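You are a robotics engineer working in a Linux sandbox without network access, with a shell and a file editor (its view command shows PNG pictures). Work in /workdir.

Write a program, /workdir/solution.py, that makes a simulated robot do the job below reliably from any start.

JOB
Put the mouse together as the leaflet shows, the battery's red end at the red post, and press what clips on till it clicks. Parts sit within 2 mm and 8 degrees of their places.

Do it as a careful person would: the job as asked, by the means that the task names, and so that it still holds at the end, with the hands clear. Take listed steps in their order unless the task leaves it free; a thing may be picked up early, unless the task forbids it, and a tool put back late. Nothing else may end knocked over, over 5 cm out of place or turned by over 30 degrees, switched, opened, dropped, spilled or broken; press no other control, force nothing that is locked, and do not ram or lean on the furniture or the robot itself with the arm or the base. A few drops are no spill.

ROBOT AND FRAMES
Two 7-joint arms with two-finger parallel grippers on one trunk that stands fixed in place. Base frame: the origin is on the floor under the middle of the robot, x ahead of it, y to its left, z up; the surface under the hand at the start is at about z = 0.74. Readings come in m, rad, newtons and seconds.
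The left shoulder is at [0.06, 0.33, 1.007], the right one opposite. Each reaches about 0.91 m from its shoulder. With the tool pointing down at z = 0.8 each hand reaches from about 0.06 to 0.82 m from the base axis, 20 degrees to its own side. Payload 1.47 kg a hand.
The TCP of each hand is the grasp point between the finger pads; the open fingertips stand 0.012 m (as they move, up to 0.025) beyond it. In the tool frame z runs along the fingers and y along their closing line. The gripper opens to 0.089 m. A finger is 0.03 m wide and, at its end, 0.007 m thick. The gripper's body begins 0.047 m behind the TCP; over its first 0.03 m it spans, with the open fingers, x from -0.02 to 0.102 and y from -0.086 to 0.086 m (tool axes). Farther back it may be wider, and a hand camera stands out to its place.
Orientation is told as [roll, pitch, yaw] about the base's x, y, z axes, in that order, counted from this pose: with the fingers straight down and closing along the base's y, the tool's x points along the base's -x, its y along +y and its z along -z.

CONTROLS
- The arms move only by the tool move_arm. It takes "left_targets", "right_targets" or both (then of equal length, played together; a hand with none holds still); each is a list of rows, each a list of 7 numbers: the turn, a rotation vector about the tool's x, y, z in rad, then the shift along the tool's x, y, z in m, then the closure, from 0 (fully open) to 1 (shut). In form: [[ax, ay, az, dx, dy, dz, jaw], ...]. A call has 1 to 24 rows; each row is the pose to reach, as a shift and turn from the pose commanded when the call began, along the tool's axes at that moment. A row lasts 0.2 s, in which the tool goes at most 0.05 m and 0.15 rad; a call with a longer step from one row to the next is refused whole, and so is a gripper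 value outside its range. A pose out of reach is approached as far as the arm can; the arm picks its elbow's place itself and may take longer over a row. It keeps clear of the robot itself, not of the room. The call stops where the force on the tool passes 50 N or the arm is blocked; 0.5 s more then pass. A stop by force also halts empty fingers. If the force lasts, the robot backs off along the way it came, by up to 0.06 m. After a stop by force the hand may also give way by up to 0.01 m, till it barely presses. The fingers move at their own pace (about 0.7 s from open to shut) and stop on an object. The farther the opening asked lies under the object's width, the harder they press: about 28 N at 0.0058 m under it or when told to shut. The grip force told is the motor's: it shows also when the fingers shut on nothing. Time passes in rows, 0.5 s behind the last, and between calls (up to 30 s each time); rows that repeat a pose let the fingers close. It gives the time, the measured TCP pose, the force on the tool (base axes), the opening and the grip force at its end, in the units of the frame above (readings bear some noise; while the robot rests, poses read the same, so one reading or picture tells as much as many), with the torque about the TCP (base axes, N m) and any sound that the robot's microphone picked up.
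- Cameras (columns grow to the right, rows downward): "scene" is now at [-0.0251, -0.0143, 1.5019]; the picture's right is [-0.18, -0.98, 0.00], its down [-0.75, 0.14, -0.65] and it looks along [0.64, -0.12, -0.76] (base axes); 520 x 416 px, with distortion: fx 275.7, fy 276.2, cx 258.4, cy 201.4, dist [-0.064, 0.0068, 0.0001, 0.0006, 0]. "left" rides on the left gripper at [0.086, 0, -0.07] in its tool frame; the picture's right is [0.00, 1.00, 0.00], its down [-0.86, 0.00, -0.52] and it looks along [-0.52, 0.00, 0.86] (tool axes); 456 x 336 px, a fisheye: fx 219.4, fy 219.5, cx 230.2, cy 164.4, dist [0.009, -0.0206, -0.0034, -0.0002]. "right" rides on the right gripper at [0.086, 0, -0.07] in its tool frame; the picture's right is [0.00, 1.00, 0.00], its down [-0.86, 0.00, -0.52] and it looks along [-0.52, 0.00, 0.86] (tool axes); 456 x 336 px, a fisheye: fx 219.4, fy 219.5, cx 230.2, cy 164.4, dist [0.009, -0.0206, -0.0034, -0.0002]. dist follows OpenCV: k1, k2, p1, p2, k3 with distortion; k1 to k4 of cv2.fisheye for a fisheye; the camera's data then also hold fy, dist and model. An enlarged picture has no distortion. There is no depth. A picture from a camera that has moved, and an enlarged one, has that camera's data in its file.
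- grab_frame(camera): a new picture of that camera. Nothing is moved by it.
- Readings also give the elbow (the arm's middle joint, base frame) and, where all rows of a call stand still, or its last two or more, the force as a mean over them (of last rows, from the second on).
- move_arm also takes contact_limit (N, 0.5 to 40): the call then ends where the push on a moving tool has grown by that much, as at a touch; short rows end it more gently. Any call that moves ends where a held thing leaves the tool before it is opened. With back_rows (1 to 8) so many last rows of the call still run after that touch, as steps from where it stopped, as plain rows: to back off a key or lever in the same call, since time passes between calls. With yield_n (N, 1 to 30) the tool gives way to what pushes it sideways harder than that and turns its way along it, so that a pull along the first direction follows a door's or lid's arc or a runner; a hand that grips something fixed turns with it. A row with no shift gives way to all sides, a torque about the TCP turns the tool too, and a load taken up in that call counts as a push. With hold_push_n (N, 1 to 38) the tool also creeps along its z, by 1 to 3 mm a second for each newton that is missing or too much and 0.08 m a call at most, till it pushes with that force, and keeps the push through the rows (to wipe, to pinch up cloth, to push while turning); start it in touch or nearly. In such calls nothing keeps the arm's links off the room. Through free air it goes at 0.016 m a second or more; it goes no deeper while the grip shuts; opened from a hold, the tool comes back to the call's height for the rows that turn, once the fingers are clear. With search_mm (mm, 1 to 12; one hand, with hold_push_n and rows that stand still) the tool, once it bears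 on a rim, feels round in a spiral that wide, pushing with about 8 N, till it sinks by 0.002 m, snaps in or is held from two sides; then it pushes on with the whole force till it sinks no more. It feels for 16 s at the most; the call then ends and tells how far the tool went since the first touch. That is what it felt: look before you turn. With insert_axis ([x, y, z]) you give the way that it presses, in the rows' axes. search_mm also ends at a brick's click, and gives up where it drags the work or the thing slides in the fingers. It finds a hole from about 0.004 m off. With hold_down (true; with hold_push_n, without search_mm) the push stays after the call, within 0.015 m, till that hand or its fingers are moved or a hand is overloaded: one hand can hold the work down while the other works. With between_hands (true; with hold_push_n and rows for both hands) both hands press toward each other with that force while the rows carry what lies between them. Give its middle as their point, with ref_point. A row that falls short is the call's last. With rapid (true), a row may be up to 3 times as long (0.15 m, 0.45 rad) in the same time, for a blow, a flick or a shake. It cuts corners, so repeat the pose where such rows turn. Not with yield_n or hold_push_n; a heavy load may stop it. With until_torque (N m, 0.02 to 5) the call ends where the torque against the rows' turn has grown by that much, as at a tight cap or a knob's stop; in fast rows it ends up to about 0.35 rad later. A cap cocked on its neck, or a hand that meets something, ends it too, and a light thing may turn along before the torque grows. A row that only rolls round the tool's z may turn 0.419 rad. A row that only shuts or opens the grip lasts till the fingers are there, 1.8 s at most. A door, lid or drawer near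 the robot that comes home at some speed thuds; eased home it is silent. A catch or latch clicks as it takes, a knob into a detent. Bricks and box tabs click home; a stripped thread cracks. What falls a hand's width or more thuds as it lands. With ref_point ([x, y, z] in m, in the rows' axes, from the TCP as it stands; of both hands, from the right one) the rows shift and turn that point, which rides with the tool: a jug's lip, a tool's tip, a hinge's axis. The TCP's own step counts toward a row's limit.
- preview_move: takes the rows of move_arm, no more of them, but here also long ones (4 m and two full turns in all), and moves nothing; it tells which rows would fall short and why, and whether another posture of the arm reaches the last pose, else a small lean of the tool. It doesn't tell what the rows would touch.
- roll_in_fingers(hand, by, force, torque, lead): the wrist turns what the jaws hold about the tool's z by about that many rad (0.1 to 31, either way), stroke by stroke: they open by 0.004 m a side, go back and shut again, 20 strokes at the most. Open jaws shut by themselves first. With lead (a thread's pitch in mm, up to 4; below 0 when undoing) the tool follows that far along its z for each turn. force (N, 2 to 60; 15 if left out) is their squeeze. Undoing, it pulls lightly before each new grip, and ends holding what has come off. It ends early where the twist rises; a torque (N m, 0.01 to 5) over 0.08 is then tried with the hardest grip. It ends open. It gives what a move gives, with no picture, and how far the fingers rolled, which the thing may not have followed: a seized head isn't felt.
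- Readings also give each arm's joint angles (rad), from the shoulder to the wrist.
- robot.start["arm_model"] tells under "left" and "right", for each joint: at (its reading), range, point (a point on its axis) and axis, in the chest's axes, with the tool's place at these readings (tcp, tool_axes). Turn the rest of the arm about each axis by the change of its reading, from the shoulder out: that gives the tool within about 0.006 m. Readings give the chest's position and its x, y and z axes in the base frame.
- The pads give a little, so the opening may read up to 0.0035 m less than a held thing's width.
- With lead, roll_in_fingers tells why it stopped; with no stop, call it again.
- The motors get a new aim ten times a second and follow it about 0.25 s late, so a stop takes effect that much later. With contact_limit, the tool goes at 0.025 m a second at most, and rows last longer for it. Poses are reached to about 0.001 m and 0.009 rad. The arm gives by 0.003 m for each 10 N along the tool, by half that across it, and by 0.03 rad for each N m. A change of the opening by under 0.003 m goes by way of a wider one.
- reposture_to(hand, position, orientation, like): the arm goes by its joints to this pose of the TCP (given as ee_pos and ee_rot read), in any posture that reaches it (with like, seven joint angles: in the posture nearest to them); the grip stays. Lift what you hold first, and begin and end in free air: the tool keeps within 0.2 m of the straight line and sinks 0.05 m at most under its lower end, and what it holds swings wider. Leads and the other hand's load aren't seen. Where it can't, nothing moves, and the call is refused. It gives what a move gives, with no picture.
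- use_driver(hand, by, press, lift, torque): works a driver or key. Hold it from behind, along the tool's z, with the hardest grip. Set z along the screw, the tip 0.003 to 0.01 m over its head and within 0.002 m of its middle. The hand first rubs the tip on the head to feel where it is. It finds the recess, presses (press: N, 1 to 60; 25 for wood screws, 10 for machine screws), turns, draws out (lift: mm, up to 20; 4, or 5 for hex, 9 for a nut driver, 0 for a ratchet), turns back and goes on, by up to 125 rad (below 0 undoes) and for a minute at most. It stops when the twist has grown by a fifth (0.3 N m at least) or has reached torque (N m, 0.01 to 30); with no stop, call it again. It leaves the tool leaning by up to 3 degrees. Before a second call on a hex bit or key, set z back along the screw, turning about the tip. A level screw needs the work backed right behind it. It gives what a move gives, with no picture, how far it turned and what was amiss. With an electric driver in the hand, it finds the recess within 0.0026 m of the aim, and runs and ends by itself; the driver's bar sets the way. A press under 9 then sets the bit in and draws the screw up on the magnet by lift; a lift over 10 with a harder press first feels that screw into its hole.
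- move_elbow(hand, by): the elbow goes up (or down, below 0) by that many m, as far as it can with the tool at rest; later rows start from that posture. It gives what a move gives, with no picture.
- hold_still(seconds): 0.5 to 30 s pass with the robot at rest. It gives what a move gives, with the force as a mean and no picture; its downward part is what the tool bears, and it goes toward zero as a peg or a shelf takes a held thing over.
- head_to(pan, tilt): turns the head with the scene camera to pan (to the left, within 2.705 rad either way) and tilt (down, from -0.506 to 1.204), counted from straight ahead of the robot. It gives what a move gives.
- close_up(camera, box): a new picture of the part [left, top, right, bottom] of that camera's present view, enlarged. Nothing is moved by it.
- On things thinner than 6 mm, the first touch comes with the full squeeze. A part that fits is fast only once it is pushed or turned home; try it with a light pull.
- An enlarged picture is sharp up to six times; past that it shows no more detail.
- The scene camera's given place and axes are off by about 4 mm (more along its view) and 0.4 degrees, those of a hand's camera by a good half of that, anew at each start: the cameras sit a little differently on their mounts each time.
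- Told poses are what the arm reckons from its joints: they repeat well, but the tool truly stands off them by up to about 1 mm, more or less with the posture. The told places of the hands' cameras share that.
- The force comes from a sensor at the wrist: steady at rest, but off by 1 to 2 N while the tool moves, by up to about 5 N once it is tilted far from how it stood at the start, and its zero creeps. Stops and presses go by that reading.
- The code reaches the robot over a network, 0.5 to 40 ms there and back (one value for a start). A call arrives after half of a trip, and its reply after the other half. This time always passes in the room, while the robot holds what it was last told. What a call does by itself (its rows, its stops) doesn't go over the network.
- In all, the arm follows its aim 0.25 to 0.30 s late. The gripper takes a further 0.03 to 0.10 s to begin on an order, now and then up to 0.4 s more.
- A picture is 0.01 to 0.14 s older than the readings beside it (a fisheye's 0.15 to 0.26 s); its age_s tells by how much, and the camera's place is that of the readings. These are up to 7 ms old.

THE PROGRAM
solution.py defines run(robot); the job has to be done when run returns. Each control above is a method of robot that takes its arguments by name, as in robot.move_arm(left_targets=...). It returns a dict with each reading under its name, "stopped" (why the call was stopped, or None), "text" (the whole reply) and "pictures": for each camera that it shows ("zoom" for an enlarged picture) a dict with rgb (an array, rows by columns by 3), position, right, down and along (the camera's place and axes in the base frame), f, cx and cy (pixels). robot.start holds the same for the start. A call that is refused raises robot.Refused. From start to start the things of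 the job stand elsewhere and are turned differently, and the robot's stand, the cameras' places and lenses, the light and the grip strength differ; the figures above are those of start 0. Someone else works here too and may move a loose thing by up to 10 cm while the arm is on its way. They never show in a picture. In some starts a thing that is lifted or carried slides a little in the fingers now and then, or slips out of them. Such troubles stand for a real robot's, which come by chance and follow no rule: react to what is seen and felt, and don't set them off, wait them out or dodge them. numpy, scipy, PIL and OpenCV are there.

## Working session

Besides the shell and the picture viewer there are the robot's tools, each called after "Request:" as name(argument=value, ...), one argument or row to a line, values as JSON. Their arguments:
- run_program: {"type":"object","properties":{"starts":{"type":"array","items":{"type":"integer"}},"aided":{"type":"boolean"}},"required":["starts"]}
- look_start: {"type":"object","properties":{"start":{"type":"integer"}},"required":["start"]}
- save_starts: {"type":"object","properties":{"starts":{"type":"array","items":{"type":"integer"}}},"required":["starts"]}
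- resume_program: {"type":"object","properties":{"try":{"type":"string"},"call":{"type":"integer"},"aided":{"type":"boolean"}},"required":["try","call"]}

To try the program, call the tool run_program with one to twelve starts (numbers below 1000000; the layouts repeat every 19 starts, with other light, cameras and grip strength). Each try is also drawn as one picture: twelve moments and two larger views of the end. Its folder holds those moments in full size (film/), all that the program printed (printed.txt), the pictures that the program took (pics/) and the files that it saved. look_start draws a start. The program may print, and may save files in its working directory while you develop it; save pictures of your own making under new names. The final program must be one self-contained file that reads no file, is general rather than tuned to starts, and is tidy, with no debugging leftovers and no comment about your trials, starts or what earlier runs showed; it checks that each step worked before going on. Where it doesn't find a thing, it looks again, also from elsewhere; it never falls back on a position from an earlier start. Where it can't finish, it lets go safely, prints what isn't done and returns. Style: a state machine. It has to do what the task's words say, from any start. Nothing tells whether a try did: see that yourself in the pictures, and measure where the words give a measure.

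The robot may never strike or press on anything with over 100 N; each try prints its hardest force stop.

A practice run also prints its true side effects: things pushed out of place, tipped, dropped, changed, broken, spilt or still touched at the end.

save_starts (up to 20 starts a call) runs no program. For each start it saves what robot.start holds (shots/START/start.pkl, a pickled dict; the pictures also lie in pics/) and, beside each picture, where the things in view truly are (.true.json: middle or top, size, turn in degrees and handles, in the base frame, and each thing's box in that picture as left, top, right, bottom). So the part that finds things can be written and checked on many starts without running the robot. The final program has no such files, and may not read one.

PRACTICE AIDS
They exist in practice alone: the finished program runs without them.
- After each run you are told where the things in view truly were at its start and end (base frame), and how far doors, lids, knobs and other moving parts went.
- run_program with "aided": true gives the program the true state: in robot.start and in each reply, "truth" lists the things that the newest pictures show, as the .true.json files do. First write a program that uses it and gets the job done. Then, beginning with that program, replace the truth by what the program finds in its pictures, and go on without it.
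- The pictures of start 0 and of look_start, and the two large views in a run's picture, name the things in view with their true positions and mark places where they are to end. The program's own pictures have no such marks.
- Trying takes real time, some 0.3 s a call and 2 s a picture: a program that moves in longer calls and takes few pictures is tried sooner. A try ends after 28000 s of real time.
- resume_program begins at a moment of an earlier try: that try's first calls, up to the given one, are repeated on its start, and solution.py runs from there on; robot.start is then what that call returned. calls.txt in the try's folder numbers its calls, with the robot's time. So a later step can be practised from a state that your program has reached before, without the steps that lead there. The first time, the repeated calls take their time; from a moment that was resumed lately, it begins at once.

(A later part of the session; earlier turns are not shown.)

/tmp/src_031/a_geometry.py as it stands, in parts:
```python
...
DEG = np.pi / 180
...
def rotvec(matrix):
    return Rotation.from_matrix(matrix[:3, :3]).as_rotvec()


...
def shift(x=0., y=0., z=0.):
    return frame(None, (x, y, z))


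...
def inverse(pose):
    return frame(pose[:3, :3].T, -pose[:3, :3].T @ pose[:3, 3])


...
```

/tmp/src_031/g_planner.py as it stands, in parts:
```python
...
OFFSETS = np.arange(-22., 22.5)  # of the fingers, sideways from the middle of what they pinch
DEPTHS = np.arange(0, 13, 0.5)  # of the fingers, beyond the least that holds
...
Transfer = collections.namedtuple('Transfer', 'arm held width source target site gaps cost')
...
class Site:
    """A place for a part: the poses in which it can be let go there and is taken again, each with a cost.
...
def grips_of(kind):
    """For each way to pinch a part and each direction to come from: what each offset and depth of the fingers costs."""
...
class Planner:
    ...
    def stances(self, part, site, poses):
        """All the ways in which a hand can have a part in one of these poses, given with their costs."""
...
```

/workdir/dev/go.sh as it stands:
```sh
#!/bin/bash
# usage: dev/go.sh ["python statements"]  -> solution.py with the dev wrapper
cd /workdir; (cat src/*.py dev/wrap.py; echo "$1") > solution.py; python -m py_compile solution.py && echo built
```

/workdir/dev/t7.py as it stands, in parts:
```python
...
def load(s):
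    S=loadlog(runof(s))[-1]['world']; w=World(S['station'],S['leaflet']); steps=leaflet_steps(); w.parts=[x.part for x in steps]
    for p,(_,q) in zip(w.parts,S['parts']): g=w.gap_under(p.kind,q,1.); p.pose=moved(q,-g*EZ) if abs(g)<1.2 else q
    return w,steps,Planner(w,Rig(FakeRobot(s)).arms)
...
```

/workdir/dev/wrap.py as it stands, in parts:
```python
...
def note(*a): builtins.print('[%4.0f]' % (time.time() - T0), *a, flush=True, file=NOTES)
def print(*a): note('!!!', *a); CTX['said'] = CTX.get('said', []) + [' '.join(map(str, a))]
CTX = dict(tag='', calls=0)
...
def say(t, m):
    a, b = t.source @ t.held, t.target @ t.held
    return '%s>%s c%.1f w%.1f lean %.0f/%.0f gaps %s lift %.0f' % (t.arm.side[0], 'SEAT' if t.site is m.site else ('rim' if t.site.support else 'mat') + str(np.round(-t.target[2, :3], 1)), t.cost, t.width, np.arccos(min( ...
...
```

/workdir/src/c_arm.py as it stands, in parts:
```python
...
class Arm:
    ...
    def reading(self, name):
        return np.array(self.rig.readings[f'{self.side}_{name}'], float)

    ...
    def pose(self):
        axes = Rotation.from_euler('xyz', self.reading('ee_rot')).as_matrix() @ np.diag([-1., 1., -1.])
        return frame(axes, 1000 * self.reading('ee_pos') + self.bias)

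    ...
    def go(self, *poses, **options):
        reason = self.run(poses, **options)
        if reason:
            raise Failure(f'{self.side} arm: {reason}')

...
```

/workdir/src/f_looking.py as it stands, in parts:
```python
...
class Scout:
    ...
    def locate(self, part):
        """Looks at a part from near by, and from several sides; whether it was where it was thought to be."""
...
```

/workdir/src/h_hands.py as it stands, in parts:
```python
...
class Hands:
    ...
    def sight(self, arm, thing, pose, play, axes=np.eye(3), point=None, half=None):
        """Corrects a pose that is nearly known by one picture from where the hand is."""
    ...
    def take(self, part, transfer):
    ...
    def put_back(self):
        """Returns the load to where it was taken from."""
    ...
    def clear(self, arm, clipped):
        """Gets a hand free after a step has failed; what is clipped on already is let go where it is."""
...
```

```bash
cd /workdir && python dev/grips.py cover 033 035 036 037 038; echo; python dev/grips.py '^(?!.*cover)' 033 035 036 037 038 | awk '{split($6,a,"/"); if (a[1]!=a[2]) print}'
```

```text
Traceback (most recent call last):
  File "/workdir/dev/grips.py", line 11, in <module>
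    for l in open(d+'/notes.txt'):
             ~~~~^^^^^^^^^^^^^^^^
FileNotFoundError: [Errno 2] No such file or directory: '/workdir/runs/037_start35/notes.txt'
Traceback (most recent call last):
  File "/workdir/dev/grips.py", line 11, in <module>
    for l in open(d+'/notes.txt'):
             ~~~~^^^^^^^^^^^^^^^^
FileNotFoundError: [Errno 2] No such file or directory: '/workdir/runs/037_start35/notes.txt'
```

```bash
cd /workdir && cat src/c_arm.py; cat dev/wrap.py | head -150
```

```text
# ---------------------------------------------------------------- arms

FULL_OPENING = 88.7
PARKING = (370., 400., 1000.)
MOUNT = frame(rot(EY * -31.14 * DEG) @ rot(EZ * 90 * DEG), (85.67, 0, -70.29))
FINGERS_DOWN = np.diag([1., -1., -1.])
WRIST_BEHIND, WRIST_OFFSET, STRETCH = 247., 76., 648.
EASY_JOINTS = [-3, -3, -3, -3, -2, 0.3, -2.75], [3, 3, 3, 3, 2, 3, 2.75]
PAD_HALF, PAD_SETBACK, PAD_LENGTH = 15., 2., 36.
FINGER = Mesh([prism(oblong(14.8, 19, y=-19.8, corner=2.7), -2.1, 0, pose=ON_EDGE),
               prism(oblong(16, 20.65, y=-20.35, corner=3.3), -7.1, -2.1, pose=ON_EDGE),
               block(-7.5, 7.5, 7.1, 14.3, -60, -10, UNSEEN)])


class Failure(Exception):
    """A step did not work; the state machine decides what to do about it."""


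def tip_of(opening):
    """How far the fingertips stand beyond the TCP."""
    return np.sqrt(55 ** 2 - (opening / 2 - 9) ** 2) - 29.7


def both_sides(boxes):
    """Boxes given as (half length in x, from y, to y, from z, to z) and their mirror images, as pairs of corners."""
    return np.array([[(-x, min(side * y0, side * y1), z0), (x, max(side * y0, side * y1), z1)]
                     for x, y0, y1, z0, z1 in boxes for side in (1, -1)])


def finger_boxes(narrow, wide):
    """The room that the fingers' plates and ribs take while they move between two openings."""
    tip, inner, outer = tip_of(np.clip(18, narrow, wide)), narrow / 2, wide / 2
    return both_sides([(15, inner, outer + 7.1, tip - 42, tip), (15.7, inner + 2, outer + 7.1, tip - 42, tip - 0.7),
                       (7.5, inner + 7, outer + 13.3, tip - 60, tip - 7.7)])


def finger_corners(opening):
    """The points of the fingers that touch a floor first."""
    plate = oblong(15.7, 20, y=-20, corner=3.3)[:10]
    layers = [(plate, 2.1), (plate, 7.1), (oblong(14.3, 0, y=-1.5)[:2], 0), (oblong(7.5, 0, y=-7.7)[:2], 13.3)]
    return np.array([(x, side * (opening / 2 + y), tip_of(opening) + z) for outline, y in layers for x, z in outline for side in (1, -1)])


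def hand_boxes(opening):
    """The room that the links, the body, the camera and the wrist take."""
    tip, half = tip_of(opening), opening / 2
    links = both_sides([(9, half, half + 24, tip - 60, tip - 36), (9, half, half + 38, tip - 70, tip - 47)])
    knuckles = 60 + 0.31 * opening
    return np.concatenate([links, [[(-10, -knuckles, -100), (10, knuckles, -36 - 0.2 * opening)],
                                   [(-25, -52, -100), (25, 52, -47)], [(-38, -52, -150), (38, 52, -100)],
                                   [(-56, -16, -118), (0, 16, -80)], [(70, -16, -100), (108, 16, -62)],
                                   [(0, -16, -130), (90, 16, -85)], [(-40, -40, -290), (40, 40, -150)]]])


def corners_of(boxes):
    return np.concatenate([np.where(choice, boxes[:, 0], boxes[:, 1]) for choice in itertools.product((0, 1), repeat=3)])


def finger_poses(tool, opening):
    return [tool @ turn(EZ, side) @ shift(0, opening / 2, tip_of(opening)) for side in (0, np.pi)]


def tool_axes(heading, lean=(0, 0, 0)):
    """Fingers down with the camera toward the heading, then leant by a rotation vector."""
    return rot(lean) @ rot(EZ * heading) @ FINGERS_DOWN


class Rig:
    """The robot's controls, its latest readings and how many clips it has heard to close and not to open again."""

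    def __init__(self, robot):
        self.robot, self.readings, self.clicks = robot, dict(robot.start), 0
        self.arms = [Arm(self, 'left'), Arm(self, 'right')]

    def call(self, control, **arguments):
        try:
            reply = getattr(self.robot, control)(**arguments)
        except self.robot.Refused as refusal:
            raise Failure(f'{control} was refused: {refusal}')
        self.readings.update(reply)
        heard = str(reply.get('heard'))
        self.clicks += heard.count('snap') + heard.count('click') - heard.count('pop')
        return reply


class Arm:
    """One arm: its kinematics, its moves and its gripper."""

    def __init__(self, rig, side):
        self.rig, self.side, self.sign = rig, side, 1 if side == 'left' else -1
        start = rig.readings
        model, chest = start['arm_model'][side], np.array(start['chest axes']).T
        chest = frame(chest, 1000 * np.array(start['chest position']))
        self.zero, self.limits = np.array(model['at']), np.array(model['range'])
        self.pivots = apply(chest, 1000 * np.array(model['point']))
        self.axes = unit(np.array(model['axis']) @ chest[:3, :3].T)
        tool = Rotation.from_matrix(np.array(model['tool_axes']).T).as_matrix()
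        self.tool = chest @ frame(tool, 1000 * np.array(model['tcp']))
        self.shoulder = apply(chest, (60, 330 * self.sign, 0))
        self.lens = start['pictures'][side]
        self.mount, self.bias = MOUNT, np.zeros(3)
        self.aim, self.jaw = self.pose, self.opening

    def reading(self, name):
        return np.array(self.rig.readings[f'{self.side}_{name}'], float)

    @property
    def pose(self):
        axes = Rotation.from_euler('xyz', self.reading('ee_rot')).as_matrix() @ np.diag([-1., 1., -1.])
        return frame(axes, 1000 * self.reading('ee_pos') + self.bias)

    @property
    def opening(self):
        return 1000 * float(self.reading('opening'))

    @property
    def force(self):
        return self.reading('ft_force')

    def forward(self, joints):
        """For rows of joint angles: the tool's axes and place, and a point on each joint's axis with its direction."""
        turned, place, pivots, axes = np.tile(np.eye(3), (len(joints), 1, 1)), np.zeros((len(joints), 3)), [], []
        for pivot, axis, angle in zip(self.pivots, self.axes, (joints - self.zero).T):
            pivots.append(turned @ pivot + place)
            axes.append(turned @ axis)
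            turned = turned @ Rotation.from_rotvec(np.outer(angle, axis)).as_matrix()
            place = pivots[-1] - turned @ pivot
        return turned @ self.tool[:3, :3], turned @ self.tool[:3, 3] + place, np.stack(pivots, 1), np.stack(axes, 1)

    def attitude(self, pose):
        """The tool's lean, and its spin counted from where the camera faces away from the shoulder."""
        lean = turn_between(-EZ, pose[:3, 2])
        x = rot(-lean) @ pose[:3, 0]
        return lean, wrap(np.arctan2(x[1], x[0]) - self.bearing(pose[:3, 3] - WRIST_BEHIND * pose[:3, 2]))

    def bearing(self, point):
        return np.arctan2(point[1] - self.shoulder[1], point[0] - self.shoulder[0])

    def posed(self, position, lean, spin):
        wrist = position + WRIST_BEHIND * rot(lean) @ EZ
        return frame(tool_axes(self.bearing(wrist) + spin, lean), position)

    def slack(self, pose):
        """How much farther the arm could stretch at this pose."""
        span = pose[:3, 3] - WRIST_BEHIND * pose[:3, 2] - self.shoulder
        along = span @ pose[:3, 2]
        return STRETCH - np.hypot(along, np.sqrt(max(span @ span - along ** 2, 0)) - WRIST_OFFSET)

    def solve(self, poses):
        """Joint angles of the natural, elbow-up posture at each pose, and whether the arm can take it beside the parked one."""
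        poses = np.reshape(poses, (-1, 4, 4))
        joints = np.array([[-self.sign * self.bearing(pose[:3, 3] - WRIST_BEHIND * pose[:3, 2]), 0.4, 0, 1.6, 0, 1.2,
                            self.sign * self.attitude(pose)[1]] for pose in poses]).reshape(-1, 7)
        busy, solved = np.array([self.slack(pose) > 2 for pose in poses], bool), np.zeros(len(poses), bool)
        for _ in range(40):
            if not busy.any():
                break
            turned, place, pivots, axes = self.forward(joints[busy])
            twist = Rotation.from_matrix(poses[busy, :3, :3] @ turned.transpose(0, 2, 1)).as_rotvec()
            miss = np.c_[poses[busy, :3, 3] - place, 250 * twist]
            columns = np.concatenate([np.cross(axes, place[:, None] - pivots), 250 * axes], 2)
            change = (columns @ np.linalg.solve(columns.transpose(0, 2, 1) @ columns + 60 * np.eye(6), miss[..., None]))[..., 0]
            joints[busy] += change * 0.4 / np.maximum(np.abs(change).max(1, keepdims=True), 0.4)
            solved[busy] = np.linalg.norm(miss, axis=1) < 1
            busy &= ~solved
        low, high = np.maximum(self.limits[:, 0] + 0.2, EASY_JOINTS[0]), np.minimum(self.limits[:, 1] - 0.2, EASY_JOINTS[1])
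        parked = np.multiply(PARKING, (1, -self.sign, 1))
        apart = [np.linalg.norm((poses[:, :3, 3] - back * poses[:, :3, 2] - parked)[:, :2], axis=1) for back in (0, WRIST_BEHIND)]
        return joints, solved & ((joints > low) & (joints < high)).all(1) & (np.min(apart, 0) > 230)

    def within_reach(self, pose, slack=10):
        """The pose, drawn toward the shoulder as far as is needed to reach it."""
        while self.slack(pose) < slack:
            pose = moved(pose, 3 * unit((self.shoulder - pose[:3, 3]) * [1, 1, 0]))
        return pose

    def boxes(self, pose, opening):
        """The boxes that hold the hand and the last joint but one, in the tool's frame."""
        toward = WRIST_OFFSET * unit(apply(inverse(pose), self.shoulder + 250 * EZ)[:2])
        joint = np.array([*toward, -WRIST_BEHIND])
        return np.concatenate([finger_boxes(opening, opening), hand_boxes(opening), [[joint - 48, joint + 48]]])

    def run(self, poses, stride=40., rest=0, **options):
        """Go through the poses in straight rows; the reason if the arm was stopped, else None."""
        rows, previous = [], self.aim
        for pose in poses:
            count = max(np.linalg.norm(pose[:3, 3] - previous[:3, 3]) / stride,
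                        angle_of(inverse(previous) @ pose) / (0.13 * min(stride / 20, 1)), 1)
            rows += [blend(previous, pose, share) for share in np.linspace(0, 1, int(np.ceil(count)) + 1)[1:]]
            previous = pose
        rows += [previous] * rest
        closure = float(np.clip(1 - self.jaw / FULL_OPENING, 0, 1))
        for first in range(0, len(rows), 24):
            batch = rows[first:first + 24]
            steps = [inverse(self.aim) @ pose for pose in batch]
            targets = [[*map(float, rotvec(step)), *map(float, step[:3, 3] / 1000), closure] for step in steps]
            reply = self.rig.call('move_arm', **{f'{self.side}_targets': targets}, **options)
            self.aim = frame(rot(rotvec(batch[-1])), batch[-1][:3, 3])
            short = np.linalg.norm(self.aim[:3, 3] - self.pose[:3, 3]) > 6 + 0.4 * np.linalg.norm(self.force)
            if reply['stopped'] or short:
                self.aim = self.pose
                return reply['stopped'] or 'the arm fell short'
        if rest and not options:
            self.aim = blend(self.aim, self.pose, 0.5)  # what is commanded is not told, so it is gauged from the readings
        return None

    def go(self, *poses, **options):
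        reason = self.run(poses, **options)
        if reason:
            raise Failure(f'{self.side} arm: {reason}')

    def way(self, start, goal, spin=None):
        """Poses from start to goal that turn the wrist the way round which its last joint allows."""
        (lean0, spin0), (lean1, spin1) = self.attitude(start), self.attitude(goal)
        spin0 = spin0 if spin is None else spin + wrap(spin0 - spin)
        count = 1 + int(max(np.linalg.norm(goal[:3, 3] - start[:3, 3]) / 36,
                            (abs(spin1 - spin0) + np.linalg.norm(lean1 - lean0)) / 0.11))
        return [self.posed(start[:3, 3] + k * (goal[:3, 3] - start[:3, 3]), lean0 + k * (lean1 - lean0),
                           spin0 + k * (spin1 - spin0)) for k in np.arange(1, count + 1) / count]

    @property
    def spin(self):
        return self.sign * self.reading('joint angles')[6]

    def raise_elbow(self):
        """The arm leaves its elbow wherever it has drifted; it belongs up, where it is clear of the room."""
        natural = self.forward(self.solve(self.aim)[0])[2][0, 3]
        for _ in range(4):
            off = np.linalg.norm(1000 * self.reading('elbow') - natural)
            if off > 30:
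                self.rig.call('move_elbow', hand=self.side, by=0.3)
            if np.linalg.norm(1000 * self.reading('elbow') - natural) > off - 8:
                return

    def glide(self, poses, rest=0):
        """Follows a long way through free air, with the elbow kept up."""
        self.raise_elbow()
        for stretch in np.array_split(poses, 1 + len(poses) // 8):
            self.go(*stretch)
            self.raise_elbow()
        if rest:
            self.go(self.aim, rest=rest - 1)

    def set_jaw(self, opening, rest=1):
        self.jaw = min(opening, FULL_OPENING)
        self.go(self.aim, rest=rest)

    def settle(self, pose, axes=np.eye(3), within=0.3):
        """Goes to a pose; the joints move in steps, so the aim is varied until the reading is near along the axes."""
        for k, dither in enumerate(all_round(6)):
            if np.linalg.norm(axes @ (self.pose[:3, 3] - pose[:3, 3])) < within + 0.08 * k:
                return
            self.go(moved(pose, 0.3 * dither * (k > 0)), stride=15, rest=2)


# ---- dev only
import pickle, time, traceback
np.set_printoptions(suppress=True, precision=2, linewidth=200)
LOG = []
T0 = time.time()
def pack(v): return dict(jpg=cv2.imencode('.jpg', np.clip(v.rgb * .8, 0, 255).astype('u1'), [1, 96, cv2.IMWRITE_JPEG_SAMPLING_FACTOR, cv2.IMWRITE_JPEG_SAMPLING_FACTOR_444])[1], focal=v.focal, centre=v.centre, pose=v.pose.copy(), fingers=[p for _, p in v.screens])
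def wstate(w): return None if w is None else dict(station=w.station, leaflet=w.leaflet, base=w.base.pose, parts=[(p.kind.name, p.pose) for p in w.parts])
import builtins
NOTES = open('notes.txt', 'w')
def note(*a): builtins.print('[%4.0f]' % (time.time() - T0), *a, flush=True, file=NOTES)
def print(*a): note('!!!', *a); CTX['said'] = CTX.get('said', []) + [' '.join(map(str, a))]
CTX = dict(tag='', calls=0)
Assembly.done = property(lambda m: next((i for i, s in enumerate(m.steps) if not s.part.seated), 13))
def _patch():
    hv, sv, call = Eyes.hand_view, Eyes.scene_view, Rig.call
    def hand_view(self, arm, point, half):
        v = hv(self, arm, point, half)
        LOG.append(dict(tag=CTX['tag'], call=CTX['calls'], side=arm.side, tool=arm.pose, opening=arm.opening, point=point, world=wstate(self.pilot.world), truth=self.rig.readings.get('truth'), **pack(v))); return v
    def scene_view(self, boxes):
        v = sv(self, boxes); LOG.append(dict(tag='scene', call=CTX['calls'], world=wstate(self.pilot.world), truth=self.rig.readings.get('truth'), **pack(v))); return v
    def call2(self, control, **a):
        r = call(self, control, **a); CTX['calls'] += 1
        if r.get('heard') or 'heard' in r['text']: note('   call', CTX['calls'], 'heard', repr(r.get('heard')))
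        if r['stopped'] and 'changed by as much' not in r['stopped']: note('   call', CTX['calls'], 'stopped:', r['stopped'])
        return r
    Eyes.hand_view, Eyes.scene_view, Rig.call = hand_view, scene_view, call2
_patch()
def save_log(): pickle.dump(LOG, open('log.pkl', 'wb'))
def local(w, pose):
    q = inverse(w.station) @ pose
    return '%s e%s' % (q[:3, 3], np.round(Rotation.from_matrix(q[:3, :3]).as_euler('xyz') / DEG, 1))
KIND = {k.name: k for k in list(globals().values()) if isinstance(k, Kind)}
SNAPS = {}
def snapshot(m, state):
    if m.world is None or m.hands.load: return
    SNAPS[CTX['calls']] = dict(state=state, world=wstate(m.world), done=m.done, arms=[(a.mount, a.bias, a.aim, a.jaw) for a in m.rig.arms],
        out=m.pilot.out and m.pilot.out.side, gains={k: list(v) for k, v in m.eyes.mats.items()}, clicks=m.rig.clicks, fix=m.eyes.scene_fix, cal=[a.side for a in m.eyes.calibrated])
def resumed(robot, run, call):
    s = int(run.split('start')[1]); now = dict(robot.start); first = pickle.load(open(f'/workdir/shots/{s % 19}/start.pkl', 'rb'))
    D = pickle.load(open(f'/workdir/runs/{run}/snaps.pkl', 'rb')); S = D[call]; CTX['calls'] = call; SNAPS.update({k: v for k, v in D.items() if k == 'start' or k < call})
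    class R:
        start = {**D['start'], **{k: v for k, v in now.items() if k not in ('pictures', 'chest position', 'chest axes', 'arm_model')}}
        def __getattr__(self, n): return getattr(robot, n)
    m = Assembly(R()); w = World(S['world']['station'], S['world']['leaflet']); w.parts = [x.part for x in m.steps]
    w.base.pose = S['world']['base']
    for i, (p, (_, q)) in enumerate(zip(w.parts, S['world']['parts'])): p.pose = q; p.seated = i < S['done']
    for a, v in zip(m.rig.arms, S['arms']): a.mount, a.bias, a.aim, a.jaw = v
    m.world = m.scout.world = m.pilot.world = w; m.planner = Planner(w, m.rig.arms); side = {a.side: a for a in m.rig.arms}
    m.pilot.out = side.get(S['out']); m.eyes.scene_fix, m.eyes.calibrated = S['fix'], [side[x] for x in S['cal']]
    m.eyes.mats.update({k: v if isinstance(v, list) else [MAT_COLOUR / v] for k, v in S['gains'].items()}); m.rig.clicks = S.get('clicks', len(m.clips_done))
    m.step = m.steps[m.done] if m.done < 13 else None
    return m, getattr(m, S['state'])
def say(t, m):
    a, b = t.source @ t.held, t.target @ t.held
    return '%s>%s c%.1f w%.1f lean %.0f/%.0f gaps %s lift %.0f' % (t.arm.side[0], 'SEAT' if t.site is m.site else ('rim' if t.site.support else 'mat') + str(np.round(-t.target[2, :3], 1)), t.cost, t.width, np.arccos(min(1, -a[2, 2])) / DEG, np.arccos(min(1, -b[2, 2])) / DEG, t.gaps, t.target[2, 3] - t.site.rest[2, 3])
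def nearest(arm):
    m = CTX['m']; w = m.world; load = m.hands.load; out = []; boxes = np.concatenate([finger_boxes(arm.opening, arm.opening), hand_boxes(arm.opening)]); S = inverse(w.station)
    best = (99, '', None, 0)
    for t in w.things():
        if np.linalg.norm(t.middle - arm.pose[:3, 3]) > 150 or (m.step and t is m.part and not load): continue
        P = apply(t.pose, t.kind.cloud); q = apply(inverse(arm.pose), P)
        for i, (lo, hi) in enumerate(boxes):
            e = np.maximum(lo - q, q - hi); d = np.linalg.norm(np.maximum(e, 0), axis=1) + np.minimum(e.max(1), 0)
            if d.min() < best[0]: best = (d.min(), t.kind.name, apply(S, P[d.argmin()]), i)
    c = apply(arm.pose, finger_corners(arm.opening)); out.append('floor %.1f' % (c[:, 2] - w.floor(c)).min())
    if best[0] < 3: out.append('finger %.1f %s %s box%d' % (best[0], best[1], np.round(best[2], 1), best[3]))
    return ' '.join(out)
def _patch2():
    def state(name):
        f = getattr(Assembly, name)
        @functools.wraps(f)
        def g(m):
            CTX['tag'] = '%d %s' % (m.done, name); n = len(LOG); c = CTX['calls']
            if name in ('next_step', 'locate', 'find', 'recover', 'check'): snapshot(m, name)
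            if name == 'next_step': note('=== step', m.done, m.steps[m.done].part.kind.name if m.done < 13 else '', 'call', c); save_log()
            if name == 'next_step' and m.done >= CTX.get('stop', 99): return None
            if name == 'next_step' and CTX.get('all'): return locate_all(m)
            nxt = f(m)
            if name == 'plan' and nxt == m.take: note('  plan', say(m.transfer, m))
            if name == 'calibrate':
                for a in m.rig.arms: d = inverse(MOUNT) @ a.mount; note('cal', a.side, d[:3, 3], rotvec(d) / DEG, a.bias, m.world.station[:3, 3], rotvec(m.world.station) / DEG)
            return nxt
        setattr(Assembly, name, g)
    for name in ('get_ready', 'calibrate', 'next_step', 'find', 'locate', 'plan', 'shove', 'take', 'carry', 'place', 'check', 'review', 'press', 'clip_again', 'recover', 'give_up', 'finish'):
        if hasattr(Assembly, name): state(name)
    sight, run, locate, inspect, refined = Hands.sight, Arm.run, Scout.locate, Scout.inspect, World.refined
    def refined2(*a):
        g = refined(*a); CTX['best'][len(a[2])] = max(CTX['best'].get(len(a[2]), -9), round(float(g.score), 1)); return g
    def looked(f):
        def g(self, p, *a):
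            n = len(LOG); CTX['best'] = {}; ok = f(self, p, *a); w = self.world
            if f is locate: note('  located' if ok else '  NOT located', p.kind.name, CTX['best'], local(w, p.pose), 'gap %.2f' % w.gap_under(p.kind, p.pose))
            else: q = p.kind.nearest(p.pose, a[0]); R = w.station[:3, :3]; note('  inspected' if ok else '  NOT inspected', CTX['best'], (p.middle - apply(a[0], p.kind.mesh.centre)) @ R, rotvec(q @ inverse(a[0])) @ R / DEG)
            for l in LOG[n:]: l['fit'] = (p.kind.name, p.pose)
            return ok
        return g
    CTX['best'] = {}; World.refined, Scout.locate, Scout.inspect = staticmethod(refined2), looked(locate), looked(inspect)
    def sight2(self, arm, thing, pose, *a, **k):
        g = sight(self, arm, thing, pose, *a, **k); c = thing.kind.mesh.centre; w = self.pilot.world
        R = arm.pose[:3, :3] if self.load and thing is self.load.part else w.station[:3, :3]
        note('    sight', CTX['tag'], thing.kind.name, 'score %.1f' % g.score, 'shift', (apply(g.pose, c) - apply(pose, c)) @ R, 'turn', rotvec(g.pose @ inverse(pose)) @ R / DEG, 'open %.1f' % arm.opening)
        LOG[-1]['fit'] = (thing.kind.name, g.pose); LOG[-1]['prior'] = pose; return g
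    def run2(self, poses, *a, **k):
        r = run(self, poses, *a, **k)
        if 'contact_limit' in k:
            R = CTX['m'].world.station[:3, :3]; note('      touch' if r else '      free ', CTX['calls'], 'miss', (self.pose[:3, 3] - poses[-1][:3, 3]) @ R, 'F', self.force @ R, k['contact_limit'], nearest(self))
        return r
    shove = Hands.shove
    def shove2(self, part, sh):
        R = CTX['m'].world.station[:3, :3]; note('  shove', sh.arm.side, sh.sweep @ R, 'z', sh.start[:3, 2] @ R, 'y', sh.start[:3, 1] @ R); return shove(self, part, sh)
    Hands.sight, Arm.run, Hands.shove = sight2, run2, shove2
    astray, glance, travel = Scout.astray, Scout.glance, Pilot.travel
    def astray2(self, part):
        g = refined(part.kind, part.pose, self.glances, self.world.screens(part)); d, a = part.kind.apart(g.pose, part.pose)
        note('      review', part.kind.name, '%.1f %.1f %.0f' % (g.score, d, a / DEG)); return astray(self, part)
    def glance2(self, arm):
        v = glance(self, arm); b = self.world.base; c = arm.pose @ arm.mount
        note('      glance', (apply(v.pose @ inverse(c), b.middle) - b.middle) @ self.world.station[:3, :3], '%.1f' % judge(BASE, b.pose, [v], self.world.screens(b)).score, )
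        LOG[-1]['pose'] = v.pose; LOG[-2]['pose'] = v.pose; return v
    raise_elbow = Arm.raise_elbow
    def raise_elbow2(self):
        e = 1000 * self.reading('elbow'); off = np.linalg.norm(e - self.forward(self.solve(self.aim)[0])[2][0, 3]); c = CTX['calls']; raise_elbow(self)
        S = CTX.setdefault('elbow', dict(n=0, off=0, y=0)); S['n'] += CTX['calls'] - c; S['off'] = max(S['off'], round(off)); S['y'] = min(S['y'], round(e[1]))
    Arm.raise_elbow = raise_elbow2
    Scout.astray, Scout.glance = astray2, glance2
_patch2()
def truth(m, *names):
    T = m.rig.call('grab_frame', camera='scene').get('truth') or []
    note('   truth', *['%s %s y%s t%s' % (t['name'].split()[-1][:4], t['centre'], t['yaw'], t['tilt']) for t in T if any(n in t['name'] for n in names)])
def save_log():
    pickle.dump(LOG, open('log.pkl', 'wb')); pickle.dump(SNAPS, open('snaps.pkl', 'wb'))
def locate_all(m):
    for i, p in sorted(enumerate(m.world.parts), key=lambda e: e[1].middle[1] if e[1].pose is not None else 0):
        if p.kind in ON_STANDS: continue
        CTX['tag'] = '%d all' % i; was = p.pose
        try:
            if p.pose is None: note('UNSEEN', p.kind.name); continue
            if m.scout.locate(p):
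                d, a = p.kind.apart(p.pose, was)
                if d > 4 or a > 0.4: note('     survey was off by %.1f mm %.0f deg' % (d, a / DEG))
        except Failure as f: note('FAIL', p.kind.name, f)
    m.pilot.park(); snapshot(m, 'next_step'); note('snapshot', CTX['calls'])
def run(robot):
    try:
        if RESUME: m, state = resumed(robot, *RESUME)
        else: m, state = Assembly(robot), None; SNAPS['start'] = dict(robot.start)
        CTX['m'] = m; CTX['do'](m) if 'do' in CTX else m.run(state)
        LOG.append(dict(tag='end', world=wstate(m.world)))
```

```bash
cd /workdir && python dev/grips.py cover 033 035 038; echo; python dev/grips.py '^(?!.*cover)' 033 035 038 | awk '{split($6,a,"/"); if (a[1]!=a[2]) print}'
```

```text
cover roll120 w7.2 lean>20 mat 2/2 
cover roll140 w53.2 lean<20 mat 1/1 
cover roll140 w7.2 lean>20 mat 1/1 
cover roll20 w53.2 lean<20 SEAT 6/6 
cover roll20 w53.2 lean<20 mat 1/1 
cover roll20 w53.2 lean>20 SEAT 15/16 53:x
cover roll20 w53.3 lean>20 SEAT 20/22 53:P 60:C
cover roll40 w53.2 lean>20 SEAT 0/1 53:L
cover roll40 w53.3 lean>20 SEAT 1/1 
cover roll60 w38.0 lean<20 mat 1/1 
cover roll60 w38.0 lean>20 mat 1/2 51:C
cover roll80 w49.4 lean>20 mat 2/2 
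cover roll80 w50.5 lean<20 mat 4/12 23:L. 32:LCn. 51:L 44:CLL
cover roll80 w50.5 lean<20 rim 24/44 32:LLLLCLLCLLLLLCLL 41:.x 40:L. 49:L 60:.C.
cover roll80 w50.5 lean>20 mat 6/7 32:L
cover roll80 w50.5 lean>20 rim 15/21 29:x 51:C 44:LLL. 53:C..
cover roll80 w53.2 lean<20 mat 0/2 39:C 47:C
cover roll80 w53.3 lean<20 mat 0/1 47:C
cover roll80 w53.3 lean>20 mat 1/1 
cover roll80 w57.7 lean>20 mat 3/4 35:L.

battery roll180 w13.9 lean<20 SEAT 14/15 44:S
battery roll180 w49.5 lean<20 mat 4/5 23:n.
board roll0 w13.7 lean>20 SEAT 21/22 40:C
button roll80 w13.1 lean>20 SEAT 2/3 60:C
lens roll0 w9.9 lean>20 SEAT 1/2 40:S
microswitch roll0 w12.7 lean<20 SEAT 38/41 33:nP. 35:P.
weight roll0 w12.0 lean<20 SEAT 24/29 38:C 42:.S 45:S. 47:.C 50:n..
wheel roll0 w6.6 lean<20 SEAT 21/26 39:C. 53:.KKKK.
wheel roll0 w6.6 lean>20 SEAT 2/4 53:KK
```

```bash
cd /workdir && cat dev/e20.py; tail -8 dev/wrap.py; ls runs | head -80 | tr '\n' ' '; for r in runs/034*; do echo $r; cut -c1-170 $r/notes.txt | grep -v "free\|sight" | head -50; done
```

```text
RESUME=('033_start32',648)
def trial(m, squeeze, pick, name):
    global SQUEEZE
    SQUEEZE = squeeze; part, hands = m.part, m.hands
    if not m.scout.locate(part): note('RESULT lost'); return False
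    site = Site([(part.pose, 0.)], (), part.pose)
    dep = collections.defaultdict(list)
    S = m.planner.stances(part, Site(), [(part.pose, 0.)])
    best = None
    for st in S:
        g = grips_of(part.kind)[st.grip]; tool = st.pose @ g.pose; lean = np.arccos(min(1, -tool[2, 2])) / DEG
        if not pick(g.width, lean, (inverse(part.pose) @ tool)[2, 2]): continue
        c = st.costs + g.costs; cell = np.unravel_index(c.argmin(), c.shape); a = int(st.reach.argmin()); cost = c[cell] + st.reach[a]
        if np.isfinite(cost) and (best is None or cost < best.cost):
            best = Transfer(m.rig.arms[a], g.pose @ shift(OFFSETS[cell[0]], 0, DEPTHS[cell[1]]), g.width, st.pose, st.pose, site, [3., 3.], cost)
    if best is None: note('RESULT', name, 'no grip'); return True
    arm = best.arm
    try:
        hands.take(part, best); o = arm.opening
        arm.go(arm.aim, rest=10)
        seen = hands.sight(arm, part, arm.pose @ inverse(hands.load.held), (0.4, 0.2, 0.6, 0.03, 0.05, 0.03), arm.pose[:3, :3])
        d = inverse(arm.pose @ inverse(hands.load.held)) @ seen.pose
        note('RESULT', name, say(best, m), 'HELD' if hands.holding else 'GONE', '%.1f %.1f F%.1f' % (o, arm.opening, arm.reading('finger_force')), rotvec(d) / DEG)
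        hands.put_back()
    except Failure as f:
        note('RESULT', name, say(best, m), 'FAIL', str(f)[-40:], '%.1f' % (hands.load.width if hands.load else 0)); hands.clear(arm, False)
    return True
def do(m):
    low = lambda w, l, z: abs(w - 50.5) < .1 and l < 12
    for k, sq in enumerate((6.5, 3, 1.8, 6.5, 3, 1.8, 3, 1.8)):
        if not trial(m, sq, low, 'sq%.1f' % sq): break
CTX['do'] = do
        if RESUME: m, state = resumed(robot, *RESUME)
        else: m, state = Assembly(robot), None; SNAPS['start'] = dict(robot.start)
        CTX['m'] = m; CTX['do'](m) if 'do' in CTX else m.run(state)
        LOG.append(dict(tag='end', world=wstate(m.world)))
    except Exception: traceback.print_exc(file=NOTES); builtins.print(traceback.format_exc()[-400:])
    builtins.print(len(CTX.get('said', [])), CTX.get('said', [''])[-1])
    save_log(); note('end, cpu %.0f' % time.process_time(), CTX.get('elbow'))
RESUME = None
002_start0 003_start0 004_start0 005_start0 006_start0 007_start0 008_start0 009_start0 010_start0 011_start0 011_start4 012_start0 012_start1 012_start10 012_start11 012_start2 012_start3 012_start4 012_start5 012_start6 012_start7 012_start8 012_start9 013_start12 013_start13 013_start14 013_start15 013_start16 013_start17 013_start18 014_start0 015_start0 016_start0 017_start0 018_start0 019_start0 020_start0 021_start0 022_start0 023_start0 024_start1 024_start2 024_start3 024_start4 024_start5 024_start6 024_start7 024_start8 024_start9 025_start10 025_start11 025_start12 025_start13 025_start14 025_start15 025_start16 025_start17 025_start18 026_start1 026_start10 026_start11 026_start13 026_start14 026_start16 026_start18 026_start3 026_start5 026_start7 026_start8 026_start9 027_start18 028_start18 029_start1 030_start1 031_start21 031_start23 031_start24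 031_start25 031_start26 031_start27 runs/034_start32
[ 729]       contorted 1.17 parks
[ 756]   located grey cover {2: 0.6, 3: 1.0} [-194.12 -121.61  -12.55] e[ -81.1   -4.  -169.2] gap 0.00
[ 771]    call 667 stopped: stopped in row 2 (left hand): the held thing left the tool; the commanded pose is now the measured one
[ 771] RESULT sq6.5 l>mat[-0.1  1.  -0.2] c2.9 w50.5 lean 9/9 gaps [3.0, 3.0] lift 0 FAIL e commanded pose is now the measured one 49.6
[ 780]   located grey cover {2: 2.0} [-203.47 -125.99  -12.55] e[ -81.1   -4.  -165.7] gap 0.00
[ 789]       touch 682 miss [-0.55  0.68  1.61] F [ 0.5  0.3 -0.4] 2.0 floor 0.1
[ 794] RESULT sq3.0 l>mat[-0.1  1.  -0.2] c2.9 w50.5 lean 9/9 gaps [3.0, 3.0] lift 0 HELD 49.3 49.3 F3.4 [-3.34  0.73  0.33]
[ 809]   located grey cover {2: 2.4} [-202.59 -129.    -12.55] e[ -81.1   -4.  -168.3] gap 0.00
[ 818]       touch 707 miss [-0.44  0.49  1.63] F [0.3 0.4 0. ] 2.0 floor 0.1
[ 823] RESULT sq1.8 l>mat[-0.1  1.  -0.2] c2.9 w50.5 lean 9/9 gaps [3.0, 3.0] lift 0 HELD 49.6 49.6 F1.6 [0.58 0.09 0.92]
[ 839]   located grey cover {2: 2.3} [-201.99 -129.23  -12.55] e[ -81.1   -4.  -168.2] gap 0.00
[ 849]       touch 732 miss [-0.34 -0.37  1.29] F [ 0.7  0.3 -0.4] 2.0 floor -0.1
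[ 852]    call 734 stopped: stopped in row 2 (left hand): the held thing left the tool; the commanded pose is now the measured one
[ 852] RESULT sq6.5 l>mat[-0.1  1.  -0.2] c2.9 w50.5 lean 9/9 gaps [3.0, 3.0] lift 0 FAIL e commanded pose is now the measured one 49.9
[ 864]   located grey cover {2: 2.1} [-208.21 -124.05  -12.55] e[ -81.1   -4.  -162.2] gap 0.00
[ 873]       touch 749 miss [ 0.46 -0.15  1.56] F [ 0.   0.4 -0.2] 2.0 floor 0.0
[ 879] RESULT sq3.0 l>mat[-0.1  1.  -0.2] c2.9 w50.5 lean 9/9 gaps [3.0, 3.0] lift 0 HELD 49.6 49.6 F5.1 [0.79 0.51 1.17]
[ 895]   located grey cover {2: 2.1} [-207.58 -125.7   -12.02] e[ -82.4   -3.8 -163.3] gap 0.00
[ 904]       touch 774 miss [-0.48 -0.21  1.09] F [ 0.2  0.6 -0.2] 2.0 floor -0.2
[ 910] RESULT sq1.8 l>mat[-0.1  1.  -0.1] c2.7 w50.5 lean 8/8 gaps [3.0, 3.0] lift 0 HELD 49.9 49.9 F2.4 [ 2.97 -0.15 -0.22]
[ 925]   located grey cover {2: 2.2} [-206.22 -127.58  -12.03] e[ -82.4   -3.8 -162.5] gap 0.00
[ 934]       touch 799 miss [-0.27 -0.01  1.  ] F [ 0.6  0.3 -0.5] 2.0 floor -0.2
[ 940] RESULT sq3.0 l>mat[-0.1  1.  -0.1] c2.7 w50.5 lean 8/8 gaps [3.0, 3.0] lift 0 HELD 50.6 50.6 F6.4 [ 3.28 -1.77 -0.06]
[ 956]   located grey cover {2: 2.1} [-205.79 -129.28  -12.55] e[ -81.1   -4.  -161.7] gap 0.00
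[ 965]       touch 824 miss [-0.21 -0.1   1.49] F [ 0.4  0.6 -0.2] 2.0 floor 0.1
[ 970] RESULT sq1.8 l>mat[-0.1  1.  -0.2] c2.9 w50.5 lean 9/9 gaps [3.0, 3.0] lift 0 HELD 49.6 49.6 F1.4 [-1.26  0.26  0.89]
[ 979] end, cpu 34
```

```bash
cd /workdir && cat > dev/e21.py <<'EOF'
RESUME=('038_start44',760)
def trial(m, squeeze, pick, name):
    part, hands = m.part, m.hands
    part.kind.squeeze = squeeze
    if not m.scout.locate(part): note('RESULT lost'); return False
    site = Site([(part.pose, 0.)], (), part.pose)
    S = m.planner.stances(part, Site(), [(part.pose, 0.)])
    best = None
    for st in S:
        g = grips_of(part.kind)[st.grip]; tool = st.pose @ g.pose; lean = np.arccos(min(1, -tool[2, 2])) / DEG
        if not pick(g.width, lean, (inverse(part.pose) @ tool)[2, 2]): continue
        c = st.costs + g.costs; cell = np.unravel_index(c.argmin(), c.shape); a = int(st.reach.argmin()); cost = c[cell] + st.reach[a]
        if np.isfinite(cost) and (best is None or cost < best.cost):
            best = Transfer(m.rig.arms[a], g.pose @ shift(OFFSETS[cell[0]], 0, DEPTHS[cell[1]]), g.width, st.pose, st.pose, site, [3., 3.], cost)
    if best is None: note('RESULT', name, 'no grip'); return True
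    arm = best.arm
    try:
        hands.take(part, best); o = arm.opening
        arm.go(arm.aim, rest=10)
        seen = hands.sight(arm, part, arm.pose @ inverse(hands.load.held), (0.4, 0.2, 0.6, 0.03, 0.05, 0.03), arm.pose[:3, :3])
        d = inverse(arm.pose @ inverse(hands.load.held)) @ seen.pose
        note('RESULT', name, say(best, m), 'HELD' if hands.holding else 'GONE', '%.1f %.1f %.1f F%.1f' % (hands.load.width, o, arm.opening, arm.reading('finger_force')), rotvec(d) / DEG)
        hands.put_back()
    except Failure as f:
        note('RESULT', name, say(best, m), 'FAIL', str(f)[-40:], '%.1f' % (hands.load.width if hands.load else 0)); hands.clear(arm, False)
    return True
def do(m):
    low = lambda w, l, z: abs(w - 50.5) < .1 and l < 25
    for k, sq in enumerate((3.2, 2.2, 3.2, 2.2, 3.2, 2.2, 1.6, 3.2, 2.2, 1.6, 3.2, 2.2, 1.6)):
        if not trial(m, sq, low, 'sq%.1f' % sq): break
CTX['do'] = do
EOF
dev/go.sh "$(cat dev/e21.py)"
```

```text
built
```

Request:
resume_program(
  try="038_start44",
  call=760,
  aided=true,
)

```text
start 44: the program ran to its end; ended at 1349 s after 174 calls; force stops 0; side effects: none; picture: runs/039_start44/film.png
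truly, at the start (base frame, m): blue receiver middle [0.614, -0.173, 0.759], turned 137.0 degrees; brass weight middle [0.544, 0.013, 0.759], turned 170.0 degrees; yellow lens middle [0.584, 0.078, 0.758], turned 116.0 degrees; mouse circuit board middle [0.572, 0.132, 0.767], turned -90.0 degrees; grey scroll wheel middle [0.732, -0.123, 0.764], turned -90.0 degrees; mouse battery middle [0.676, 0.199, 0.758], turned 16.0 degrees; white speed button middle [0.472, -0.047, 0.747], turned 89.0 degrees; pink button cover middle [0.739, -0.293, 0.76], turned -16.0 degrees; grey button cover middle [0.593, -0.212, 0.761], turned 12.0 degrees; pink palm shell middle [0.521, -0.16, 0.768], turned 28.0 degrees; green project board middle [0.637, 0.002, 0.753], turned -90.0 degrees; black mouse base middle [0.667, 0.002, 0.761], turned -90.0 degrees; blue t-shirt middle [0.569, 0.464, 0.773], its own corners (two of the hem, then the upper outer ends) [[0.689, 0.427, 0.746], [0.576, 0.526, 0.746], [0.557, 0.5, 0.745], [0.613, 0.389, 0.745]], the middle of its top edge [0.505, 0.488, 0.749], 20% lying open; green t-shirt middle [0.57, -0.472, 0.773], its own corners (two of the hem, then the upper outer ends) [[0.689, -0.509, 0.746], [0.577, -0.41, 0.746], [0.557, -0.436, 0.745], [0.613, -0.547, 0.745]], the middle of its top edge [0.505, -0.448, 0.749], 20% lying open; cream basket middle [0.582, 0.47, 0.77], turned -90.0 degrees; yellow basket middle [0.582, -0.466, 0.77], turned -90.0 degrees
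truly, at the end (base frame, m): brass weight middle [0.65, 0.008, 0.763], turned -167.0 degrees; yellow lens middle [0.667, -0.015, 0.762], turned 89.0 degrees; mouse circuit board middle [0.667, -0.026, 0.768], turned -91.0 degrees; grey scroll wheel middle [0.667, -0.037, 0.773], turned -90.0 degrees; mouse battery middle [0.667, 0.024, 0.762], turned -91.0 degrees; white speed button middle [0.667, -0.014, 0.774], turned 90.0 degrees; pink button cover middle [0.739, -0.298, 0.758], turned -23.0 degrees; grey button cover middle [0.593, -0.212, 0.761], turned 12.0 degrees; pink palm shell middle [0.521, -0.16, 0.768], turned 28.0 degrees; yellow basket middle [0.582, -0.466, 0.77], turned -90.0 degrees; green t-shirt middle [0.57, -0.472, 0.773], its own corners (two of the hem, then the upper outer ends) [[0.689, -0.509, 0.746], [0.577, -0.41, 0.746], [0.557, -0.436, 0.745], [0.613, -0.547, 0.745]], the middle of its top edge [0.505, -0.448, 0.749], 20% lying open; blue t-shirt middle [0.569, 0.464, 0.773], its own corners (two of the hem, then the upper outer ends) [[0.689, 0.427, 0.746], [0.576, 0.526, 0.746], [0.557, 0.5, 0.745], [0.613, 0.389, 0.745]], the middle of its top edge [0.505, 0.488, 0.749], 20% lying open; black mouse base middle [0.667, 0.003, 0.761], turned -90.0 degrees; green project board middle [0.637, 0.002, 0.753], turned -90.0 degrees; cream basket middle [0.582, 0.47, 0.77], turned -90.0 degrees
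0
```

```bash
cd /workdir && cut -c1-170 runs/039_start44/notes.txt | grep -v "free\|sight\|stopped" | head -60
```

```text
[ 806]   located pink cover {2: 3.1} [271.59  47.75 -12.75] e[89.6 -5.5 74.1] gap 0.00
[ 817]       touch 779 miss [-0.01  0.37  1.69] F [ 0.2 -0.1  1.3] 2.0 floor 0.4
[ 821] RESULT sq3.2 r>mat[-0.1 -1.  -0. ] c3.9 w50.5 lean 10/10 gaps [3.0, 3.0] lift 0 FAIL e commanded pose is now the measured one 49.6
[ 836]   located pink cover {2: 3.2} [271.46  49.4  -11.66] e[91.2 -4.3 71.4] gap 0.00
[ 849]       touch 803 miss [0.83 0.12 1.52] F [0.6 0.2 1. ] 2.0 floor 0.5
[ 855] RESULT sq2.2 r>mat[-0.1 -1.   0. ] c2.6 w50.5 lean 9/9 gaps [3.0, 3.0] lift 0 HELD 50.0 49.6 49.6 F2.4 [-1.86  0.25 -1.98]
[ 877]   located pink cover {2: 3.6} [273.13  48.61 -11.61] e[91.4 -4.1 72.6] gap 0.00
[ 893] RESULT sq3.2 r>mat[-0.1 -1.   0. ] c3.0 w50.5 lean 9/9 gaps [3.0, 3.0] lift 0 FAIL e commanded pose is now the measured one 49.6
[ 906]   located pink cover {2: 3.6} [272.05  49.38  -9.2 ] e[92.1  1.7 67.3] gap 0.00
[ 906] RESULT sq2.2 no grip
[ 917]   located pink cover {2: 3.6} [271.92  49.34  -9.3 ] e[92.1  1.5 67.2] gap 0.00
[ 918] RESULT sq3.2 no grip
[ 929]   located pink cover {2: 3.7} [271.97  49.68  -9.36] e[92.4  1.5 67.2] gap 0.00
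[ 929] RESULT sq2.2 no grip
[ 940]   located pink cover {2: 3.7} [271.92  49.63  -9.39] e[92.4  1.5 67.2] gap 0.00
[ 940] RESULT sq1.6 no grip
[ 950]   located pink cover {2: 3.6} [271.94  49.54  -9.33] e[92.4  1.5 67.2] gap 0.00
[ 951] RESULT sq3.2 no grip
[ 961]   located pink cover {2: 3.6} [271.89  49.58  -9.33] e[92.5  1.5 67.2] gap 0.00
[ 961] RESULT sq2.2 no grip
[ 972]   located pink cover {2: 3.7} [271.99  49.45  -9.27] e[92.3  1.6 67.2] gap 0.00
[ 972] RESULT sq1.6 no grip
[ 983]   located pink cover {2: 3.6} [272.03  49.57  -9.3 ] e[92.2  1.5 67.2] gap 0.00
[ 983] RESULT sq3.2 no grip
[ 994]   located pink cover {2: 3.7} [271.99  49.66  -9.35] e[92.3  1.5 67.2] gap 0.00
[ 994] RESULT sq2.2 no grip
[1007]   located pink cover {2: 3.7} [271.87  49.53  -9.29] e[92.4  1.6 67.2] gap 0.00
[1007] RESULT sq1.6 no grip
[1007] end, cpu 27 {'n': 2, 'off': 30, 'y': -339}
```

```bash
cd /workdir && python -c "
import pickle
D=pickle.load(open('runs/038_start44/snaps.pkl','rb'))
print([(k,v['state']) for k,v in D.items() if k!='start' and 755<k<1010])"
```

```text
[(760, 'locate'), (786, 'locate'), (811, 'locate'), (839, 'locate'), (876, 'locate'), (905, 'locate'), (934, 'locate'), (963, 'locate'), (983, 'locate')]
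```

```bash
cd /workdir && sed -i "s/RESUME=('038_start44',760)/RESUME=('038_start44',876)/; s/(3.2, 2.2, 3.2, 2.2, 3.2, 2.2, 1.6, 3.2, 2.2, 1.6, 3.2, 2.2, 1.6)/(3.2, 2.2, 1.6) * 6/" dev/e21.py && dev/go.sh "$(cat dev/e21.py)"
```

```text
built
```

Request:
resume_program(
  try="038_start44",
  call=876,
  aided=true,
)

```text
start 44: the program ran to its end; ended at 2230 s after 610 calls; force stops 0; side effects: none; picture: runs/040_start44/film.png
truly, at the start (base frame, m): blue receiver middle [0.614, -0.173, 0.759], turned 137.0 degrees; brass weight middle [0.544, 0.013, 0.759], turned 170.0 degrees; yellow lens middle [0.584, 0.078, 0.758], turned 116.0 degrees; mouse circuit board middle [0.572, 0.132, 0.767], turned -90.0 degrees; grey scroll wheel middle [0.732, -0.123, 0.764], turned -90.0 degrees; mouse battery middle [0.676, 0.199, 0.758], turned 16.0 degrees; white speed button middle [0.472, -0.047, 0.747], turned 89.0 degrees; pink button cover middle [0.739, -0.293, 0.76], turned -16.0 degrees; grey button cover middle [0.593, -0.212, 0.761], turned 12.0 degrees; pink palm shell middle [0.521, -0.16, 0.768], turned 28.0 degrees; green project board middle [0.637, 0.002, 0.753], turned -90.0 degrees; black mouse base middle [0.667, 0.002, 0.761], turned -90.0 degrees; blue t-shirt middle [0.569, 0.464, 0.773], its own corners (two of the hem, then the upper outer ends) [[0.689, 0.427, 0.746], [0.576, 0.526, 0.746], [0.557, 0.5, 0.745], [0.613, 0.389, 0.745]], the middle of its top edge [0.505, 0.488, 0.749], 20% lying open; green t-shirt middle [0.57, -0.472, 0.773], its own corners (two of the hem, then the upper outer ends) [[0.689, -0.509, 0.746], [0.577, -0.41, 0.746], [0.557, -0.436, 0.745], [0.613, -0.547, 0.745]], the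 middle of its top edge [0.505, -0.448, 0.749], 20% lying open; cream basket middle [0.582, 0.47, 0.77], turned -90.0 degrees; yellow basket middle [0.582, -0.466, 0.77], turned -90.0 degrees
truly, at the end (base frame, m): pink button cover middle [0.529, 0.013, 0.761], turned -125.0 degrees; grey button cover middle [0.593, -0.212, 0.761], turned 12.0 degrees; pink palm shell middle [0.521, -0.16, 0.768], turned 28.0 degrees; green project board middle [0.637, 0.002, 0.753], turned -90.0 degrees; green t-shirt middle [0.57, -0.472, 0.773], its own corners (two of the hem, then the upper outer ends) [[0.689, -0.509, 0.746], [0.577, -0.41, 0.746], [0.557, -0.436, 0.745], [0.613, -0.547, 0.745]], the middle of its top edge [0.505, -0.448, 0.749], 20% lying open; yellow basket middle [0.582, -0.466, 0.77], turned -90.0 degrees; mouse leaflet middle [0.919, 0.127, 0.873], turned -94.0 degrees
0
```

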